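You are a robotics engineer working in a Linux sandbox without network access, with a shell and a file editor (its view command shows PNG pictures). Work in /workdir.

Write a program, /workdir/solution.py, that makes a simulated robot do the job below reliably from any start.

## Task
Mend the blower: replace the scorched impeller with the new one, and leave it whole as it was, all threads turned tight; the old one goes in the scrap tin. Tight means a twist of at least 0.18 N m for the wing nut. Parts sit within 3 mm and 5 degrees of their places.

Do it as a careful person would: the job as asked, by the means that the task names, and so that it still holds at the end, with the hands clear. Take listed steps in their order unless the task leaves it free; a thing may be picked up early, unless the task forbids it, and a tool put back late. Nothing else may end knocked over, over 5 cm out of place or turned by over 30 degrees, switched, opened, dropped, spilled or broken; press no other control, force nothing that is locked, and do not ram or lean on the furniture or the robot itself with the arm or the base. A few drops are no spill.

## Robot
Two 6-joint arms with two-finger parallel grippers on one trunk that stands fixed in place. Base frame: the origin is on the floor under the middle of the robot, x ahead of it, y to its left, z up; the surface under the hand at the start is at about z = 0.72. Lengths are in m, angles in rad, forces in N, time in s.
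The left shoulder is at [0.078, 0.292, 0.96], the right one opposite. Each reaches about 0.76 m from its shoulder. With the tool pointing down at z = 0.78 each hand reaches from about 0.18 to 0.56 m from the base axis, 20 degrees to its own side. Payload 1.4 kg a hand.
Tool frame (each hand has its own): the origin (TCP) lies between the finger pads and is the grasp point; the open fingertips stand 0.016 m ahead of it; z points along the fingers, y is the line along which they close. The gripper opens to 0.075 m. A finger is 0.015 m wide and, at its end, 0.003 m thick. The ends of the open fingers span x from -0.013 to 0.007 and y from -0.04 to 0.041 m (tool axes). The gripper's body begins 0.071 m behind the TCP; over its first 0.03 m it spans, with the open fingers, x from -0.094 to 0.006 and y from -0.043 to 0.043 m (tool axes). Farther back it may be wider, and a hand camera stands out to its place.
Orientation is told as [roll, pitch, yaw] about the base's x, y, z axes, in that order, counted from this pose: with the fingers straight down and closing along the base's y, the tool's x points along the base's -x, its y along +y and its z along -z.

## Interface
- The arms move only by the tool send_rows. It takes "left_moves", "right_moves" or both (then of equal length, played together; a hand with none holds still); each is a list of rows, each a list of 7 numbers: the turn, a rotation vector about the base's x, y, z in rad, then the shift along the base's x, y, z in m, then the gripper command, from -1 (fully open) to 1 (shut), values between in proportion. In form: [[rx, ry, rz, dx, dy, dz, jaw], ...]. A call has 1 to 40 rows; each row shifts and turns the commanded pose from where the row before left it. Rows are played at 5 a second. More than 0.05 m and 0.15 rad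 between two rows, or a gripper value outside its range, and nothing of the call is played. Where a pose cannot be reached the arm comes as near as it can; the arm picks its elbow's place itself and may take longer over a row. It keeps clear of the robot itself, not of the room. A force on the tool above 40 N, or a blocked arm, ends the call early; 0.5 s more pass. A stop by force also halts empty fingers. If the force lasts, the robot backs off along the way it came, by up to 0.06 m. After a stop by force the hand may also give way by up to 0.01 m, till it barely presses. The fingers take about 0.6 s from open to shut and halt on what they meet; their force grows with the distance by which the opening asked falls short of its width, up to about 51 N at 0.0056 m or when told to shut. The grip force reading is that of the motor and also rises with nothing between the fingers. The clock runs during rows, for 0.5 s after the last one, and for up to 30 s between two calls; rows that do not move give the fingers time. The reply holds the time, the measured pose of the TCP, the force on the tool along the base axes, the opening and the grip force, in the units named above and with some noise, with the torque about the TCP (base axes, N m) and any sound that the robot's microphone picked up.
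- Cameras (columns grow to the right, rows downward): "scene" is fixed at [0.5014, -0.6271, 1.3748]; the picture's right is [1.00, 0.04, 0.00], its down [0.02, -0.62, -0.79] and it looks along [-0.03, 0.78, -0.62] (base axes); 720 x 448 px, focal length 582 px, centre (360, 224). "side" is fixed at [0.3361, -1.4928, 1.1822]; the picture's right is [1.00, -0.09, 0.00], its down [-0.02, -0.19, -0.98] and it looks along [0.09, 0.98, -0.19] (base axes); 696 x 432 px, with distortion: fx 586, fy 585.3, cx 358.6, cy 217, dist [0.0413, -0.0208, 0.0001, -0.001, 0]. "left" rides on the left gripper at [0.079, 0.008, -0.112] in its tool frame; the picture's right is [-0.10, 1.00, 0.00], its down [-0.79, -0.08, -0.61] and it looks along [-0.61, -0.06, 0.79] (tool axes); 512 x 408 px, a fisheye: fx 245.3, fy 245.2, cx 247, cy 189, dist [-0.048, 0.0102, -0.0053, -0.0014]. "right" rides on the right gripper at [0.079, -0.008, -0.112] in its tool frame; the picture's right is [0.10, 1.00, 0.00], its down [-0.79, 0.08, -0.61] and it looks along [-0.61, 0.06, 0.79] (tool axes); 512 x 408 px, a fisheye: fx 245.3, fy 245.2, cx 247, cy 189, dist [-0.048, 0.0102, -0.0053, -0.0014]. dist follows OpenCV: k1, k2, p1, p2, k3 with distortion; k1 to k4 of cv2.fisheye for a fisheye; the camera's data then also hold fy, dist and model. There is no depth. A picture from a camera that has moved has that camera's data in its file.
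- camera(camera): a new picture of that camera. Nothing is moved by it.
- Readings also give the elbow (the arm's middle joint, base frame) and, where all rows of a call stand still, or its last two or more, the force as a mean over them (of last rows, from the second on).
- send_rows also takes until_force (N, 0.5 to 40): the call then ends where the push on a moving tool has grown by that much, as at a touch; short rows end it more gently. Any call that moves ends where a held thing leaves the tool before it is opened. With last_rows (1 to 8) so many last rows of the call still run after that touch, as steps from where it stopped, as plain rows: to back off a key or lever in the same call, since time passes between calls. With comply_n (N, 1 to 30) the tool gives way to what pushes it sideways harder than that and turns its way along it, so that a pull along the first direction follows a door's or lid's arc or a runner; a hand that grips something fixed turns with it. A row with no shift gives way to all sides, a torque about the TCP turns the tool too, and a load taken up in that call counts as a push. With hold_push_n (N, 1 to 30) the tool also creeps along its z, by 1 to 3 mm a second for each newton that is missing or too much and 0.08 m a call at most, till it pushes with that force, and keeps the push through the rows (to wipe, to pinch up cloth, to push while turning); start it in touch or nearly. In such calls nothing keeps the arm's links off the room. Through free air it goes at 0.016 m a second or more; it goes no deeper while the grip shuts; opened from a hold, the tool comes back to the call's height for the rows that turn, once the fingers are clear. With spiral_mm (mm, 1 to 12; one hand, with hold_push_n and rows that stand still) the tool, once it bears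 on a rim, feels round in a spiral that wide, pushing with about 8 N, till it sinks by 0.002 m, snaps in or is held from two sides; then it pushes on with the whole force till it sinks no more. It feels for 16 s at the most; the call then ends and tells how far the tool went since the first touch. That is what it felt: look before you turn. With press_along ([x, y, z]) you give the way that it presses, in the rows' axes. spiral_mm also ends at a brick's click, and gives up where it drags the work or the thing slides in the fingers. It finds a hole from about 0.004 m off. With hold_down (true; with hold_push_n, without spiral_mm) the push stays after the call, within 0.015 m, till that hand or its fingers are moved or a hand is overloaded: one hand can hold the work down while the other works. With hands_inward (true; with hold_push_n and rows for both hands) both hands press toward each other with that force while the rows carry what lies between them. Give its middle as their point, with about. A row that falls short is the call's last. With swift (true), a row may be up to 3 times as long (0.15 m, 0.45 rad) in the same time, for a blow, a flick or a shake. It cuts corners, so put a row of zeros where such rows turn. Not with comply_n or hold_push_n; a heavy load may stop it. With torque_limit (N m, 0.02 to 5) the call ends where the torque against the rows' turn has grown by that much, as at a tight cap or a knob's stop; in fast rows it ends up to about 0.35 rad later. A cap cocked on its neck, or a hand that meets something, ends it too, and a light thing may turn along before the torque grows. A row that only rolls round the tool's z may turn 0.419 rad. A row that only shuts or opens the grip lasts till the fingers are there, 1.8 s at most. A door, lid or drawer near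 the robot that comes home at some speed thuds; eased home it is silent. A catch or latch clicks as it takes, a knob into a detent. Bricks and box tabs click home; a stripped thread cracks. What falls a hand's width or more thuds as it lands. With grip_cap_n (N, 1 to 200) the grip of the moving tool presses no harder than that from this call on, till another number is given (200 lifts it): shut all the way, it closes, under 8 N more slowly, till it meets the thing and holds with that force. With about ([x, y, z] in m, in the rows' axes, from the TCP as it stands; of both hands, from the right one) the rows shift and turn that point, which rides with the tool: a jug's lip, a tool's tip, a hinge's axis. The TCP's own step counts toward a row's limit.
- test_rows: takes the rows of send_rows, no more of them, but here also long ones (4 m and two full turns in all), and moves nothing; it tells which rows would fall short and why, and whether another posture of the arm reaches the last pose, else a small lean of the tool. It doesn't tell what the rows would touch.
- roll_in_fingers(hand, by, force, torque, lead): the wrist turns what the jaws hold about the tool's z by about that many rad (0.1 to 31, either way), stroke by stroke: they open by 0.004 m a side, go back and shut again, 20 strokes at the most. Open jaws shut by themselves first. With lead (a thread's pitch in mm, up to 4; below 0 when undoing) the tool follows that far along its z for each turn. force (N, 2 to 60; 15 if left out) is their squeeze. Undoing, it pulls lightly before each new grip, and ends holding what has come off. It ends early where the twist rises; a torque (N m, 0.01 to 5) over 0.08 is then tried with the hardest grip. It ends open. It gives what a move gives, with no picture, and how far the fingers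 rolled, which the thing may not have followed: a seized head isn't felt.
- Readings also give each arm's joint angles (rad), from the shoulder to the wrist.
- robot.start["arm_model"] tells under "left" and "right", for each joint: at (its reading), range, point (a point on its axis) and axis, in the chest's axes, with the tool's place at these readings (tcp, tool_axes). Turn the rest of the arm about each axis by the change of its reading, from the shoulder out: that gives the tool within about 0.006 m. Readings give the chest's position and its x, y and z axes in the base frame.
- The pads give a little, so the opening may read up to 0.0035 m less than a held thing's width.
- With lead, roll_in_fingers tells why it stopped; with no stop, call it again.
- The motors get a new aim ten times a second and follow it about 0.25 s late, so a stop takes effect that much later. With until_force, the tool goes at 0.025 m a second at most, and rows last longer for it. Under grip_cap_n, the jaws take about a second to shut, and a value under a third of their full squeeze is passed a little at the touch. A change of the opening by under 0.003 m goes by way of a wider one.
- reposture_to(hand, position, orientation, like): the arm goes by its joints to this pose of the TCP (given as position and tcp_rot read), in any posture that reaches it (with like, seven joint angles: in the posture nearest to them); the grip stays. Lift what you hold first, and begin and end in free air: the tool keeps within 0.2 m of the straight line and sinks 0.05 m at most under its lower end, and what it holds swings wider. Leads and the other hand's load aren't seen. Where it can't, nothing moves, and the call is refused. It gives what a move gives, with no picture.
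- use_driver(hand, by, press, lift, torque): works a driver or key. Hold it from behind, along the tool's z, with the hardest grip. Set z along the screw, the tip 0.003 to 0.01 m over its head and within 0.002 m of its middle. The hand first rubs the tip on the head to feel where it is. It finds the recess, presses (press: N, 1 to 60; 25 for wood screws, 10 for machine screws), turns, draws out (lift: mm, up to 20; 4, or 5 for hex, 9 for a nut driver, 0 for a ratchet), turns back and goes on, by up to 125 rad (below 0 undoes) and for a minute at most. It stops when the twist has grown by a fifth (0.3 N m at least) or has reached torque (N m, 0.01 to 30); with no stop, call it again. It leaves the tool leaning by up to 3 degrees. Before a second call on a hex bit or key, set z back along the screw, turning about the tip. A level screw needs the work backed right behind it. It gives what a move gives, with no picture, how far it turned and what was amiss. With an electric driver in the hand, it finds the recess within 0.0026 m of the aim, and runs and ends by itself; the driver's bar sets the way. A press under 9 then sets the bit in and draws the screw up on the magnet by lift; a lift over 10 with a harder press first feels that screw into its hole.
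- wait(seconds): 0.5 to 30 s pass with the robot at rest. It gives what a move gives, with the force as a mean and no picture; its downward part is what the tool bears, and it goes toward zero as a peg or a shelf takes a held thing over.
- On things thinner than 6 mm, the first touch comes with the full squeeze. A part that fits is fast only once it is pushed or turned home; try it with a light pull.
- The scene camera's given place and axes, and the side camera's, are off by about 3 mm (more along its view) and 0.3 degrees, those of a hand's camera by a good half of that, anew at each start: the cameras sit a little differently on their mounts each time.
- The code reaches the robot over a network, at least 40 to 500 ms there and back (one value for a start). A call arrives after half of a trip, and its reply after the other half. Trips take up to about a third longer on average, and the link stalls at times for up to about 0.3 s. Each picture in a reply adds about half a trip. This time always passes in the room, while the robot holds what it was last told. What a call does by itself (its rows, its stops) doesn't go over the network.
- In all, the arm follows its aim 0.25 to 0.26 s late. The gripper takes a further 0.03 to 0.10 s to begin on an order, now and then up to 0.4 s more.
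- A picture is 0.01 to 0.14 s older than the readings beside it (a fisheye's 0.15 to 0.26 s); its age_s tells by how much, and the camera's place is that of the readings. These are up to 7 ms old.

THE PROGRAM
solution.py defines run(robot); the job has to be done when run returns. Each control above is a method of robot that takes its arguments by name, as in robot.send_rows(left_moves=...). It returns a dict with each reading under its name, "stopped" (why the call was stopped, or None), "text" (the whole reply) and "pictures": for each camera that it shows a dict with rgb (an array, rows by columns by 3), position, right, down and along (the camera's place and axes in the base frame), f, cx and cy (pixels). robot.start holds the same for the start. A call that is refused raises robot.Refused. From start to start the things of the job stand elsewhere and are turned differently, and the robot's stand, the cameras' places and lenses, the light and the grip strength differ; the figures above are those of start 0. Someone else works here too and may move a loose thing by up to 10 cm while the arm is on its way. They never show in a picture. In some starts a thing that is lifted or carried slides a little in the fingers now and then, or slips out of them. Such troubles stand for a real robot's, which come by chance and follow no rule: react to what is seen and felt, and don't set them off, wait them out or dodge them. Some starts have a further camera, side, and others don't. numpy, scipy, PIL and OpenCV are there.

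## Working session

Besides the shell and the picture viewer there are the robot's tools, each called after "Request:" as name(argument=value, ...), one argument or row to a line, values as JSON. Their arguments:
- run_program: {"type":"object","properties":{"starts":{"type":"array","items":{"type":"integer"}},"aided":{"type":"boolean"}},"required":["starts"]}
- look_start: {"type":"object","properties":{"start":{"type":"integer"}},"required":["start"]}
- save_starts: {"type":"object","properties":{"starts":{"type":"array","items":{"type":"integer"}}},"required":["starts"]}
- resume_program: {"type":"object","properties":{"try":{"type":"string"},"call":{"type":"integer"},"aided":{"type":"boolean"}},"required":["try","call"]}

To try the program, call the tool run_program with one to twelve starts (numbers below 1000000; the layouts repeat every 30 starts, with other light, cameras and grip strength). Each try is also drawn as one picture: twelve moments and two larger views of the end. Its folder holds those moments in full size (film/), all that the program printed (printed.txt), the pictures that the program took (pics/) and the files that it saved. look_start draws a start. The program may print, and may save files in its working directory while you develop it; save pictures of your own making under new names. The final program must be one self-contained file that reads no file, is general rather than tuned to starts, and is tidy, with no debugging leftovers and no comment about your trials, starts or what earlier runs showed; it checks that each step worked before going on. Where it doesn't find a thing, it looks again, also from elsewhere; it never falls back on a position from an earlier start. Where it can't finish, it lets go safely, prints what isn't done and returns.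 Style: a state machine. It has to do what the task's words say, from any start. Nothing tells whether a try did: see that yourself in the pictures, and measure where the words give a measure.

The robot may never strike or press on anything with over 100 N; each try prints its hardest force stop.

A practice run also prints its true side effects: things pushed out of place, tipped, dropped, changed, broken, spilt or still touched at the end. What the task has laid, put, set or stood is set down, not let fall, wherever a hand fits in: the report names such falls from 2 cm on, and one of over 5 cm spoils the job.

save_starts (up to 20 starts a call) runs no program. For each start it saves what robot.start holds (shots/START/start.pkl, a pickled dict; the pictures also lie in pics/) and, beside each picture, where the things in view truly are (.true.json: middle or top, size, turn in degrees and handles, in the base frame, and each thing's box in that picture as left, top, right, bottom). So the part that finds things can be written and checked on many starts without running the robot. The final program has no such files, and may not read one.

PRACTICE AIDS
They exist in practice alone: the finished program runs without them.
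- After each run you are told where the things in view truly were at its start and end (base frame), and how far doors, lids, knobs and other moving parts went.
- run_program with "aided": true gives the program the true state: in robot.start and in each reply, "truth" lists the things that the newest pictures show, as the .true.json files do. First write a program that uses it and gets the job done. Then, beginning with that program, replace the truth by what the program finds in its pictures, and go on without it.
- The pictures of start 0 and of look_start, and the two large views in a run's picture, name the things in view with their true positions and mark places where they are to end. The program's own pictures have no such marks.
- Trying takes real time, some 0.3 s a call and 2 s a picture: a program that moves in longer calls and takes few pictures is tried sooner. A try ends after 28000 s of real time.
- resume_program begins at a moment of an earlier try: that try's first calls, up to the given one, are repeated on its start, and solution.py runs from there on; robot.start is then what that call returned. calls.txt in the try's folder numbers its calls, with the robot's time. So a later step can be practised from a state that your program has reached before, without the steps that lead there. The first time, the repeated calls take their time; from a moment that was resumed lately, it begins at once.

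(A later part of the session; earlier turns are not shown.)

```bash
cd /workdir && wc -l src/*.py && cat src/a_geom.py src/c_arm.py
```

```text
  109 src/a_geom.py
  385 src/b_vision.py
  374 src/c_arm.py
  105 src/d_things.py
   90 src/e_table.py
  171 src/f_eyes.py
  368 src/g_hand.py
  116 src/h_job.py
 1718 total
from collections import namedtuple
from itertools import product

import cv2
import numpy as np

cv2.setNumThreads(1)
UP = np.array([0.0, 0.0, 1.0])
TOOL_DOWN = np.diag([-1.0, 1.0, -1.0])
TIP = np.array([0.0015, 0, 0.016])


# ---------------------------------------------------------------- rigid motions

def rot(vector):
    return cv2.Rodrigues(np.array(vector, float))[0]


def rotvec(R):
    sine = np.array([R[2, 1] - R[1, 2], R[0, 2] - R[2, 0], R[1, 0] - R[0, 1]]) / 2
    if np.trace(R) > 2.9999:
        return sine
    return cv2.Rodrigues(np.ascontiguousarray(R))[0].ravel()


def orthonormal(R):
    u, _, vt = np.linalg.svd(R)
    return u @ vt


def frame(R, position):
    T = np.eye(4)
    T[:3, :3], T[:3, 3] = R, position
    return T


def shift(x, y, z):
    return frame(np.eye(3), [x, y, z])


def flat(x, y, z, yaw):
    return frame(rot(UP * yaw), [x, y, z])


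def inv(T):
    return frame(T[:3, :3].T, -T[:3, :3].T @ T[:3, 3])


def carry(T, points):
    return np.asarray(points, float) @ T[:3, :3].T + T[:3, 3]


def exp6(x):
    return frame(rot(x[:3]), x[3:])


def log6(T):
    return np.r_[rotvec(T[:3, :3]), T[:3, 3]]


def heading(T):
    return np.arctan2(T[1, 0], T[0, 0])


def towards(angle):
    return np.array([np.cos(angle), np.sin(angle), 0.0])


def slant(T):
    return np.arccos(np.clip(T[2, 2], -1, 1))


def wrap(angle, period=2 * np.pi):
    return (angle + period / 2) % period - period / 2


def norm(v):
    return float(np.linalg.norm(v))


def cross(a, b):
    return a[..., [1, 2, 0]] * b[..., [2, 0, 1]] - a[..., [2, 0, 1]] * b[..., [1, 2, 0]]


def above(T, height):
    return shift(0, 0, height) @ T


def levelled(T):
    return flat(*T[:3, 3], heading(T))


def turned(T, point, angle):
    """A pose turned about the upright line through a point."""
    return flat(*point, angle) @ shift(*-point) @ T


def apart(A, B):
    return norm((A - B)[:2, 3])


def hand_at(point, yaw, lean):
    """The tool's pose with its fingertips at a point; a positive lean lowers the camera's side."""
    R = rot(UP * yaw) @ rot([0, -lean, 0]) @ TOOL_DOWN
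    return frame(R, point - R @ TIP)


def tool_yaw(T):
    return np.arctan2(-T[0, 1], T[1, 1])


# ---------------------------------------------------------------- an arm's kinematics and their errors

JOINTS = [0, 1, 3, 4, 5, 6]


class Chain:
    """The six moving joints of one arm, as its motors see them."""

    def __init__(self, start, hand):
        model = start['arm_model'][hand]
        chest = frame(np.array(start['chest axes']).T, start['chest position'])
        self.zero = np.array(model['at'])[JOINTS]
        self.limits = np.array(model['range'])[JOINTS].T
        self.points = carry(chest, model['point'])[JOINTS]
        axes = np.array(model['axis'])[JOINTS] @ chest[:3, :3].T
        self.axes = axes / np.linalg.norm(axes, axis=1, keepdims=True)
        self.tool = frame(orthonormal(chest[:3, :3] @ np.array(model['tool_axes']).T), carry(chest, model['tcp']))

    def links(self, q):
        """The tool's pose, and each joint's axis and a point on it."""
        R, p, axes, points = np.eye(3), np.zeros(3), [], []
        for axis, point, angle in zip(self.axes, self.points, q - self.zero):
            axes.append(R @ axis)
            points.append(R @ point + p)
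            R = R @ rot(axis * angle)
            p = points[-1] - R @ point
        return frame(R, p) @ self.tool, np.array(axes), np.array(points)

    def pose(self, q):
        return self.links(q)[0]

    def jacobian(self, q):
        T, axes, points = self.links(q)
        return T, np.vstack([axes.T, cross(axes, T[:3, 3] - points).T])

    def solve(self, goal, q):
        """Joint angles for a pose, from a seed; None if there are none nearby."""
        for _ in range(30):
            T, J = self.jacobian(q)
            miss = np.r_[rotvec(goal[:3, :3] @ T[:3, :3].T), goal[:3, 3] - T[:3, 3]]
            if abs(miss).max() < 1e-5:
                return q
            step = np.linalg.solve(J.T @ J + 1e-6 * np.eye(6), J.T @ miss)
            q = q + step * min(1, 0.4 / abs(step).max())
        return None

    def loads(self, q):
        """Rough gravity torques at the joints."""
        T, axes, points = self.links(q)
        centres = np.array([points[1:3].mean(0), points[2:4].mean(0), points[3:5].mean(0), points[5],
                            carry(T, [-0.035, 0, -0.1])])
        weights = -9.8 * np.array([1.2, 1.0, 0.45, 0.4, 0.9]) * (np.arange(5) + 2 > np.arange(6)[:, None])
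        levers = np.einsum('jm,jmk->jk', weights, centres[None] - points[:, None])
        return (cross(levers, UP) * axes).sum(1)


class Calibration:
    """A Kalman filter for where an arm truly is, fed by its camera's views of the blower.

    Its state: joint offsets, sag under load, play (which fades as the arm moves on), the
    camera's seat on the hand, and the blower's pose.
    """

    OFFSET, SAG, PLAY, SEAT, BLOWER = (slice(6 * i, 6 * i + 6) for i in range(5))
    PLAY_SPREAD = np.array([2, 2, 2, 4, 5, 5]) / 1000

    def __init__(self, chain, mount):
        self.chain, self.mount = chain, mount
        self.state = np.zeros(30)
        self.spread = np.diag(np.r_[[0.025] * 6, 0, 0.002, 0.003, 0.012, 0.02, 0.02, self.PLAY_SPREAD,
                                    [0.003] * 3, 0.0012, 0.0012, 0.002, np.zeros(6)] ** 2)
        self.origin, self.seen_from = np.eye(4), chain.zero

    def place_blower(self, pose, distance, angle):
        self.origin = pose
        self.state[self.BLOWER] = self.spread[self.BLOWER] = self.spread[:, self.BLOWER] = 0
        self.spread[self.BLOWER, self.BLOWER] = np.diag(np.r_[1e-4, 1e-4, angle, distance, distance, 1e-3] ** 2)

    @property
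    def blower(self):
        return self.origin @ exp6(self.state[self.BLOWER])

    @property
    def seat(self):
        return self.mount @ exp6(self.state[self.SEAT])

    def kept(self, q):
        return np.exp(-abs(q - self.seen_from).max() / 0.6)

    def bend(self, q):
        """True joint angles less those read."""
        x = self.state
        return x[self.OFFSET] + x[self.SAG] * self.chain.loads(q) + x[self.PLAY] * self.kept(q)

    def move_to(self, q):
        kept = 0.9 * self.kept(q)
        self.state[self.PLAY] *= kept
        self.spread[self.PLAY] *= kept
        self.spread[:, self.PLAY] *= kept
        self.spread[self.PLAY, self.PLAY] += np.diag((1 - kept ** 2) * self.PLAY_SPREAD ** 2)
        self.spread[self.BLOWER, self.BLOWER] += np.diag([0, 0, 5e-4, 5e-5, 5e-5, 0]) ** 2
        self.seen_from = q

    def tool(self, state):
        """The tool in the blower's axes."""
        q = self.seen_from
        true = q + state[self.OFFSET] + state[self.SAG] * self.chain.loads(q) + state[self.PLAY]
        return inv(self.origin @ exp6(state[self.BLOWER])) @ self.chain.pose(true)

    def view(self, state):
        """The blower in the camera's axes."""
        return inv(self.tool(state) @ self.mount @ exp6(state[self.SEAT]))

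    def observe(self, fitter, reach):
        """Fits the blower's edges and, if enough of them fit, takes the result in."""
        expected = self.view(self.state)
        J = np.array([log6(inv(expected) @ self.view(self.state + d)) for d in np.eye(30) * 1e-5]).T / 1e-5
        spread = J @ self.spread @ J.T + np.eye(6) * 1e-8
        T, information, good, seen = fitter.fit(expected, spread, reach)
        if good < max(30, 0.33 * seen):
            return False
        weight = np.linalg.inv(spread)
        gain = self.spread @ J.T @ weight
        for _ in range(3):
            self.state = self.state + gain @ log6(inv(self.view(self.state)) @ T)
        self.spread = self.spread - gain @ (spread - np.linalg.inv(information + weight)) @ gain.T
        return True

    def feel(self, point, height):
        """Takes in that a point of the tool touches the blower at this height."""
        now, *moved = [carry(self.tool(self.state + d), point)[2] for d in np.eye(31, 30, -1) * 1e-5]
        slope = (np.array(moved) - now) / 1e-5
        gain = self.spread @ slope / (slope @ self.spread @ slope + 0.0003 ** 2)
        self.state = self.state + gain * (height - now)
        self.spread = self.spread - np.outer(gain, slope @ self.spread)


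# ---------------------------------------------------------------- moving an arm

class Trouble(Exception):
    """A step did not work."""


class Link:
    """The robot, with its newest readings."""

    def __init__(self, robot):
        self.robot, self.readings = robot, robot.start
        self.gains = colour_gains(np.float32(robot.start['pictures']['left']['rgb']))
        self.heard = ''

    def call(self, name, **arguments):
        try:
            reply = getattr(self.robot, name)(**arguments)
        except self.robot.Refused as refusal:
            raise Trouble(f'the robot refused: {refusal}') from None
        if 'left_position' in reply:
            self.readings = reply
        self.heard += str(reply.get('heard', ''))
        return reply

    def picture(self, camera):
        return Picture(self.call('camera', camera=camera)['pictures'][camera], self.gains)


def jaw_for(width):
    return float(np.clip(1 - 2 * width / 0.075, -1, 1))


def easing(steps):
    """Shares of a way of so many full steps, slowing down toward its end."""
    shares = np.cumsum([1.0] * max(1, int(np.ceil(steps - 0.6))) + [0.45, 0.15])
    return shares / shares[-1]


class Arm:
    """Moves one arm through true poses.

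    Friction lets each joint trail its command by `bias + way * drag`, where way is the
    direction of its last motion; both are learnt from free moves and added to the commands.
    """

    def __init__(self, link, hand):
        self.link, self.hand = link, hand
        start = link.robot.start
        self.chain = Chain(start, hand)
        self.base = self.chain.points[0] * [1, 1, 0]
        self.calibration = Calibration(self.chain, inv(self.read_pose()) @ Picture(start['pictures'][hand]).pose)
        self.trail = np.c_[[0, 1, -3, 1, 0, 0], [4, 11, 7, 5, 4, 5]] / 1000
        self.doubt = np.tile(np.eye(2) * 0.002 ** 2, (6, 1, 1))
        self.jaw = jaw_for(self.read('width'))
        self.start_over()

    def start_over(self):
        self.command, self.commanded, self.goal = self.read_pose(), self.joints(), self.pose()
        self.way = np.zeros(6)

    def read(self, name):
        return self.link.readings[f'{self.hand}_{name}']

    def read_pose(self):
        roll, pitch, yaw = self.read('tcp_rot')
        return frame(rot(UP * yaw) @ rot([0, pitch, 0]) @ rot([roll, 0, 0]) @ TOOL_DOWN, self.read('position'))

    def joints(self):
        coarse = np.array(self.read('joint angles'))[JOINTS]
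        fine = self.chain.solve(self.read_pose(), coarse)
        return coarse if fine is None else fine

    def pose(self):
        q = self.joints()
        return self.chain.pose(q + self.calibration.bend(q))

    def miss(self):
        return self.pose()[:3, 3] - self.goal[:3, 3]

    def bearing(self, point):
        return np.arctan2(point[1] - self.base[1], point[0] - self.base[0])

    def roll(self, pose):
        return wrap(tool_yaw(pose) - self.bearing(pose[:3, 3]))

    def posture(self, pose):
        """True joint angles for a pose, with the elbow up; None if there are none."""
        side = self.chain.axes[0, 2]
        seed = [side * self.bearing(pose[:3, 3]), 0.3, 1.3, 1.4, np.pi / 2, -side * self.roll(pose)]
        return self.chain.solve(pose, np.array(seed))

    def readings_at(self, true):
        """The joint readings that go with true angles; None if the joints cannot go there."""
        if true is None:
            return None
        q = true - self.calibration.bend(true - self.calibration.bend(true))
        low, high = self.chain.limits
        return q if (q > low + 0.015).all() and (q < high - 0.015).all() and q[2] > 0.36 else None

    def reaches(self, pose, margin=0.006):
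        farther = shift(*towards(self.bearing(pose[:3, 3])) * margin) @ pose
        return self.readings_at(self.posture(farther)) is not None and abs(self.roll(pose)) < 1.8

    def nearest(self, pose, margin=0.003):
        """The pose, moved straight toward or away from the shoulder till it is in reach."""
        way = towards(self.bearing(pose[:3, 3])) * (-1 if apart(pose, shift(*self.base)) > 0.28 else 1)
        poses = (shift(*way * length) @ pose for length in 0.25 * np.linspace(0, 1, 16) ** 2)
        return next((pose for pose in poses if self.reaches(pose, margin)), pose)

    def look(self):
        """A picture whose pose is the camera's true one, as far as that is known."""
        picture = self.link.picture(self.hand)
        self.calibration.move_to(self.joints())
        picture.hide_gripper(self.calibration.seat, self.read('width'))
        picture.pose = self.camera()
        return picture

    def camera(self):
        return self.pose() @ self.calibration.seat

    def aim_at(self, pose):
        q = self.readings_at(self.posture(pose))
        if q is None:
            raise Trouble(f'a pose is out of the {self.hand} arm\'s reach')
        return q

    def follow(self, steps, learn=False, **options):
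        """Plays poses; a number among them is a jaw opening, taken up while the tool stands still."""
        aims = [self.aim_at(step) if np.ndim(step) else None for step in steps]
        rows, resting, travel = [], self.joints(), np.zeros(6)
        bias, drag = self.trail.T
        for step, q in zip(steps, aims):
            if q is None:
                self.jaw = jaw_for(step)
                rows.append([0.0] * 6 + [self.jaw])
                continue
            moves = abs(q - resting) > 0.0007
            self.way = np.where(moves, np.sign(q - resting), self.way)
            travel, resting = travel + abs(q - resting) * moves, np.where(moves, q, resting)
            slack = np.clip(self.commanded - resting - bias, -drag, drag)
            self.commanded = resting + bias + np.where(travel > 0, self.way * drag, slack)
            rows += self.rows_to(self.chain.pose(self.commanded), options.get('swift'))
            self.goal = step
        stopped = self.send(rows, **options)
        if learn:
            self.learn(travel)
        return stopped

    def send(self, rows, **options):
        """Sends rows; returns whether the torque limit, if there is one, has ended them."""
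        for first in range(0, len(rows), 40):
            reply = self.link.call('send_rows', **{f'{self.hand}_moves': rows[first:first + 40]}, **options)
            fault = reply['stopped'] or next((key for key in reply if 'out of reach' in key), None)
            if fault:
                self.start_over()
                if ('torque_limit' in options and 'torque' in fault) or ('grip_cap_n' in options and 'left the' in fault):
                    return True
                raise Trouble(f'the {self.hand} arm was stopped: {fault}')
        return False

    def rows_to(self, command, swift=False):
        """Rows from the last command to this one, rounded as the robot rounds them."""
        spin, way = rotvec(command[:3, :3] @ self.command[:3, :3].T), command[:3, 3] - self.command[:3, 3]
        parts = int(max(norm(way) / 0.049, norm(spin) / 0.148) / (3 if swift else 1)) + 1
        row = np.round(np.r_[spin, way] / parts, 4)
        self.command = frame(rot(row[:3] * parts) @ self.command[:3, :3], self.command[:3, 3] + row[3:] * parts)
        return [row.tolist() + [self.jaw]] * parts

    def learn(self, travel):
        trailing = self.commanded - self.joints()
        for i in np.flatnonzero(travel > 0.02):
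            self.doubt[i] += np.diag([0.0007, 0.0003]) ** 2
            h = np.array([1, self.way[i]])
            gain = self.doubt[i] @ h / (h @ self.doubt[i] @ h + 0.003 ** 2)
            self.trail[i] += gain * np.clip(trailing[i] - h @ self.trail[i], -0.01, 0.01)
            self.doubt[i] -= np.outer(gain, h @ self.doubt[i])
        self.trail[:, 1] = np.clip(self.trail[:, 1], 0.001, 0.03)

    def glide(self, start, goal, step):
        """Poses on a straight line, turning the way that the joints allow."""
        first, last = self.posture(start), self.posture(goal)
        if first is None or last is None:
            raise Trouble(f'a pose is out of the {self.hand} arm\'s reach')
        way = goal[:3, 3] - start[:3, 3]
        turn = max(abs(last - first)[3:].max(), norm(rotvec(goal[:3, :3] @ start[:3, :3].T)))
        poses = [frame(self.chain.pose(first + s * (last - first))[:3, :3], start[:3, 3] + s * way)
                 for s in easing(max(norm(way) / step, turn / 0.13))]
        return [self.nearest(pose, 0) for pose in poses[:-1]] + [goal]

    def go(self, *goals, step=0.035, learn=True, **options):
        """Straight moves through the goals, which may include jaw openings."""
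        steps, here = [], self.pose()
        for goal in goals:
            if np.ndim(goal):
                steps, here = steps + self.glide(here, goal, step), goal
            else:
                steps.append(goal)
        self.follow(steps + [here], learn, **options)

    def travel(self, goal, height):
        """Goes to a goal; unless that is close by, with the fingertips at this height or more on the way."""
        here, way = self.pose(), []
        if apart(here, goal) > 0.03 or abs(self.roll(here) - self.roll(goal)) > 0.5:
            rises = [(pose, height - carry(pose, TIP)[2]) for pose in (here, goal)]
            way = [self.nearest(above(pose, rise)) for pose, rise in rises if rise > 0.003]
        self.go(*way, goal)

    def settle(self, goal, within=0.0007, tries=5):
        """Small corrections in free air, till the tool is at the goal."""
        q, self.goal = self.aim_at(goal), goal
        levers = np.maximum(np.linalg.norm(self.chain.jacobian(q)[1][3:], axis=0), 0.1)
        for _ in range(tries):
            if norm(self.miss()) < within:
                break
            short = q - self.joints()
            moves, way = abs(short) * levers > 0.4 * within, np.sign(short)
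            onward = self.commanded + np.clip(short, -0.015, 0.015) + way * 0.0005
            back = q + self.trail[:, 0] + way * self.trail[:, 1] * 0.7
            self.commanded = np.where(moves, np.where(way == self.way, onward, back), self.commanded)
            self.way = np.where(moves, way, self.way)
            self.send(self.rows_to(self.chain.pose(self.commanded)) + [[0.0] * 6 + [self.jaw]])

    def descend(self, goal, depth=0.014):
        """Feels down to a goal and past it; returns how far above it the tool met something, or None."""
        level = self.pose()[2, 3] - goal[2, 3]
        height, lag = level, 0.0
        while level > -depth:
            step = 0.003 if lag > 0.002 else np.clip(level + 0.003, 0.004, 0.012)
            level, before = level - step, height
            self.go(above(goal, level), step=0.006, learn=False)
            height = self.pose()[2, 3] - goal[2, 3]
            lag = height - level
            if lag > 0.015 or (lag > 0.003 and before - height < 0.4 * step):
                return height
        return None
```

```bash
cd /workdir && cat src/d_things.py src/e_table.py
```

```text
# ---------------------------------------------------------------- the things of the job

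TABLE = 0.72
STUD, STUD_TOP, SHAFT_TOP, FREE_NUT, PITCH = 0.072, 0.084, 0.062, 0.082, 0.001

Grip = namedtuple('Grip', 'turn height ledge width opening')
Grip.__doc__ = """The hand's yaw and the fingertips' height on a part, the height of a face that they can feel
for (or None), the part's width there and the opening to come with."""


class Thing:
    """What a thing looks like: shapes to fit, and bodies that show in its colour from afar."""

    def __init__(self, name, shapes, colour, period, bodies=None):
        self.name, self.shapes, self.colour, self.period = name, shapes, colour, period
        self.bodies = bodies or [shape.corners for shape in shapes if shape.colour]
        self.corners = np.vstack([shape.corners for shape in shapes])
        self.half = abs(self.corners).max(0)
        self.state, self.pose = 'loose', None

    def alike(self, pose):
        """The poses that look the same as this one, which is the first."""
        return [pose @ flat(0, 0, 0, turn) for turn in np.arange(0, 6.28, self.period)]

    def distance(self, pose, points):
        """How far points are from the box that holds the thing in this pose."""
        return np.linalg.norm(np.maximum(abs(carry(inv(pose), points)) - self.half, 0), axis=-1)

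    def same_way(self, pose, other):
        """The pose that looks like the one, and is turned most like the other."""
        return max(self.alike(pose), key=lambda pose: np.cos(heading(pose) - heading(other)))


class Part(Thing):
    """A thing that is handled.

    Its pose counts from the blower while it is 'fitted', from the camera while it is 'held',
    and from the base while it is 'loose'.
    """

    def __init__(self, name, shapes, colour, period, home, grip, bodies=None):
        super().__init__(name, shapes, colour, period, bodies)
        self.home, self.grip = home, grip
        self.state, self.pose, self.spot = 'fitted', home, None


def make_blower():
    base, block = Box(0, 0.008, 0.105, 0.062, 'dark'), Box(0.007, 0.0435, 0.0852, 0.0453, 'blue')
    outlet = Placed(shift(0, -0.017, 0), Box(0.04, 0.068, 0.03, 0.013))
    shapes = [base, block, Drum(0.04, 0.069, 0.041), Rim(0.07, 0.0422, 'light'), Rim(0.07, -0.036, 'light'),
              *around(2, 0, Placed(flat(0, 0.07, 0, np.pi / 2), outlet)),
              *around(2, STUD, Drum(0.04, 0.069, 0.007), Rim(0.07, 0.0078, 'light'), Drum(0.07, STUD_TOP, 0.002))]
    return Thing('blower', shapes, 'blue or black', np.pi, [base.corners, Box(0, 0.074, 0.085, 0.044).corners])


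def make_tin():
    return Thing('scrap tin', [Box(0, 0.035, 0.075, 0.06, 'orange')], 'red', np.pi)


def make_nut(side):
    shapes = [Drum(0, 0.009, 0.007), Box(0.004, 0.018, 0.017, 0.002)]
    tops = [Rim(0.009, 0.007, None).corners]
    for x, edge in product((-1, 1), ([(0.006, 0.009), (0.012, 0.018)], [(0.012, 0.018), (0.016, 0.018)])):
        tops.append(np.array([[x * r, y, z] for r, z in edge for y in (-0.0015, 0.0015)]))
    return Part('wing nut', shapes, 'grey', np.pi, shift(side * STUD, 0, 0.076),
                Grip(0, 0.0022, 0, 0.013, 0.034), tops)


def make_guard():
    strap, top = Box(0, 0.002, 0.084, 0.011, 'any'), Rim(0.021, 0.029, 'grey')
    shapes = [strap, Drum(0, 0.021, 0.029, 'any'), top, *around(2, STUD, Rim(0.002, -0.003, 'any'))]
    bodies = [top.corners] + [end.corners for end in around(2, 0.057, Box(0, 0.002, 0.027, 0.011))]
    return Part('finger guard', shapes, 'grey', np.pi, shift(0, 0, 0.074),
                Grip(np.pi / 2, 0.0045, 0.002, 0.0577, 0.075), bodies)


def make_cover():
    shapes = [Box(0.0005, 0.0035, 0.0855, 0.0442, 'blue'), Drum(0.004, 0.018, 0.026),
              *around(2, STUD, Rim(0.004, -0.003, 'any'))]
    return Part('fan cover', shapes, 'blue', np.pi, shift(0, 0, 0.07),
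                Grip(np.pi / 2, 0.006, 0.004, 0.0514, 0.072))


def make_impeller(name, colour, edge, ledge):
    shapes = [Drum(0, 0.003, 0.032, edge), Drum(0.003, 0.039, 0.0075, edge), Rim(0.039, 0.0075, 'light'),
              *around(8, 0.0195, Box(0.003, 0.018, 0.012, 0.0012, edge), Box(0.0175, 0.0185, 0.01, 0.001, 'light'))]
    return Part(name, shapes, colour, np.pi / 4, shift(0, 0, 0.047), Grip(0, 0.027, ledge, 0.0142, 0.04))


def search(picture, thing, middle, reach):
    """Where the thing may stand within reach of a middle, level with it: (score, pose), the best first."""
    size, found = max(thing.half[:2]), []
    turns = [flat(0, 0, 0, yaw) for yaw in np.arange(0, thing.period - 0.01, np.pi / 12)]
    for score, rough in matches(picture, thing.bodies, thing.colour, middle, reach, size / 16, turns):
        if score < 0.3:
            break
        turns = [flat(0, 0, 0, heading(rough) + yaw) for yaw in np.linspace(-0.24, 0.24, 9)]
        found.append(matches(picture, thing.bodies, thing.colour, rough[:3, 3], size / 2, size / 36, turns)[0])
    return sorted(found, key=lambda match: -match[0])


def doubt(tilt, yaw, place, height):
    return np.diag(np.array([tilt, tilt, yaw, place, place, height]) ** 2)


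# ---------------------------------------------------------------- room on the table

TRAVEL = TABLE + 0.112
HAND = np.array([[x, side * y, z] for side in (-1, 1) for x, y, z in (
    (0, 30, 16), (-53, 40, -50), (-94, 0, -71), (-94, 43, -71), (-94, 43, -110), (-45, 43, -90), (100, 25, -100))]) / 1000


def copies(points, places, yaws):
    """Points turned by each of the yaws and moved to each of the places."""
    (x, y, z), cos, sin = points.T, np.cos(yaws)[:, None], np.sin(yaws)[:, None]
    return np.stack([cos * x - sin * y, sin * x + cos * y, z + 0 * cos], -1) + places[:, None]


class Table:
    """A map of the bare table top, with the leaflet that stands on it."""

    CELL = 0.005

    def __init__(self, pictures, blower):
        self.places, self.blower = level_grid([0.42, 0.25, TABLE], 0.6, self.CELL), blower
        bare = np.zeros(self.places.shape[:2], np.uint8)
        for picture in pictures:
            rgb, seen = picture.from_above(self.places)
            bare |= seen & (share(rgb, 'wood') > 0.5)
        bare = cv2.morphologyEx(bare, cv2.MORPH_OPEN, disc(1))
        _, patches, sizes, _ = cv2.connectedComponentsWithStats(bare)
        if len(sizes) < 2:
            raise Trouble('there is no bare table in sight')
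        bare = np.uint8(patches == 1 + sizes[1:, cv2.CC_STAT_AREA].argmax())
        top = cv2.fillConvexPoly(0 * bare, cv2.convexHull(cv2.findNonZero(bare)), 1)
        self.room, self.inland = (cv2.distanceTransform(free, cv2.DIST_L2, 5) * self.CELL for free in (bare, top))
        self.beam = Thing('robot\'s cross-beam', [Box(-0.12, 0.12, 0.12, 0.43, 'dark')], 'grey', np.pi)
        self.beam.pose = shift(0.04, 0, TABLE + 0.11)
        self.leaflet = Thing('leaflet', [Box(-0.15, 0.15, 0.21, 0.04, 'light')], 'grey', 2 * np.pi)
        self.leaflet.pose = self.leaflet_foot(np.float32(bare)) @ frame(rot([-0.47, 0, 0]), [0, 0.007, 0.113])

    def leaflet_foot(self, bare):
        """The pose of the leaflet's foot: a covered oblong with bare table before it and at its ends."""
        found = []
        for yaw in np.radians(np.arange(0, 360, 3)):
            x, y, _ = (level_grid([0, 0, 0], 0.27, self.CELL) @ rot(UP * yaw)).transpose(2, 0, 1)
            inside = (abs(x) < 0.205) & (abs(y) < 0.092)
            front, ends = (abs(x) < 0.205) & (abs(y + 0.11) < 0.01), (abs(abs(x) - 0.225) < 0.01) & (abs(y) < 0.092)
            kernel = np.float32(front / front.sum() + ends / ends.sum() - 4 * inside / inside.sum())
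            scores = cv2.filter2D(bare, -1, kernel, borderType=cv2.BORDER_CONSTANT)
            scores *= (self.places - self.blower.pose[:3, 3]) @ towards(yaw + np.pi / 2) > 0.15
            found.append((scores.max(), flat(*self.places.reshape(-1, 3)[scores.argmax()], yaw)))
        return max(found, key=lambda match: match[0])[1]

    def least(self, distances, places):
        """The least of a map's values over each row of places."""
        return sample(distances, (places - self.places[0, 0])[..., 1::-1] / self.CELL).min(-1)

    def hand_room(self, hands):
        """How well each row of points on a hand keeps clear of the leaflet, the blower and the robot."""
        leaflet, blower, beam = (thing.distance(thing.pose, hands).min(-1)
                                 for thing in (self.leaflet, self.blower, self.beam))
        return (np.minimum(leaflet, 0.06) + np.minimum(blower, 0.03)
                + 2 * np.minimum(leaflet - 0.025, 0) + 3 * np.minimum(beam - 0.025, 0))

    def headroom(self, places):
        """How far a hand that travels over these places stays from the leaflet, measured from its axis."""
        return self.leaflet.distance(self.leaflet.pose, places * [1, 1, 0] + TRAVEL * UP)

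    def spot_for(self, part, base, taken):
        """The best pose to set a part down in, clear of the (thing, pose) pairs that are taken."""
        places = self.places[::2, ::2][self.room[::2, ::2] > 0.01]
        places = places[(abs(np.linalg.norm((places - base)[:, :2], axis=1) - 0.36) < 0.13) & (places[:, 0] > 0.22)]
        if not len(places):
            raise Trouble('there is no bare table in reach')
        rolls = np.tile([0, -0.4, 0.4, -0.8, 0.8, -1.2, 1.2], len(places))
        places = np.repeat(places, 7, 0)
        yaws = np.arctan2(places[:, 1] - base[1], places[:, 0] - base[0]) + rolls
        outline = np.array(list(product(np.linspace(-1, 1, 9), np.linspace(-1, 1, 5), [0]))) * np.maximum(part.half, 0.02)
        covered = copies(outline, places, yaws - part.grip.turn)
        room = np.min([self.least(self.room, covered)]
                      + [thing.distance(pose, covered).min(1) for thing, pose in taken], 0)
        hands = copies(carry(hand_at(part.grip.height * UP, 0, 0.2), HAND), places, yaws)
        offsets = places - self.blower.pose[:3, 3]
        way = places[:, None] - np.linspace(0, 0.7, 6)[:, None] * offsets[:, None]
        score = (3 * np.minimum(room, 0.03) + 2 * self.hand_room(hands) + np.minimum(self.headroom(way).min(1), 0.14)
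                 + 0.3 * np.minimum(self.least(self.inland, covered), 0.08)
                 + np.minimum(self.beam.distance(self.beam.pose, way).min(1) - part.half[0], 0.05)
                 - 0.04 * np.linalg.norm(offsets, axis=1) - 0.006 * abs(rolls))
        best = np.argmax(score - (room < 0.006))
        if room[best] < 0.006:
            raise Trouble(f'there is no room for the {part.name}')
        return flat(*places[best], yaws[best] - part.grip.turn)
```

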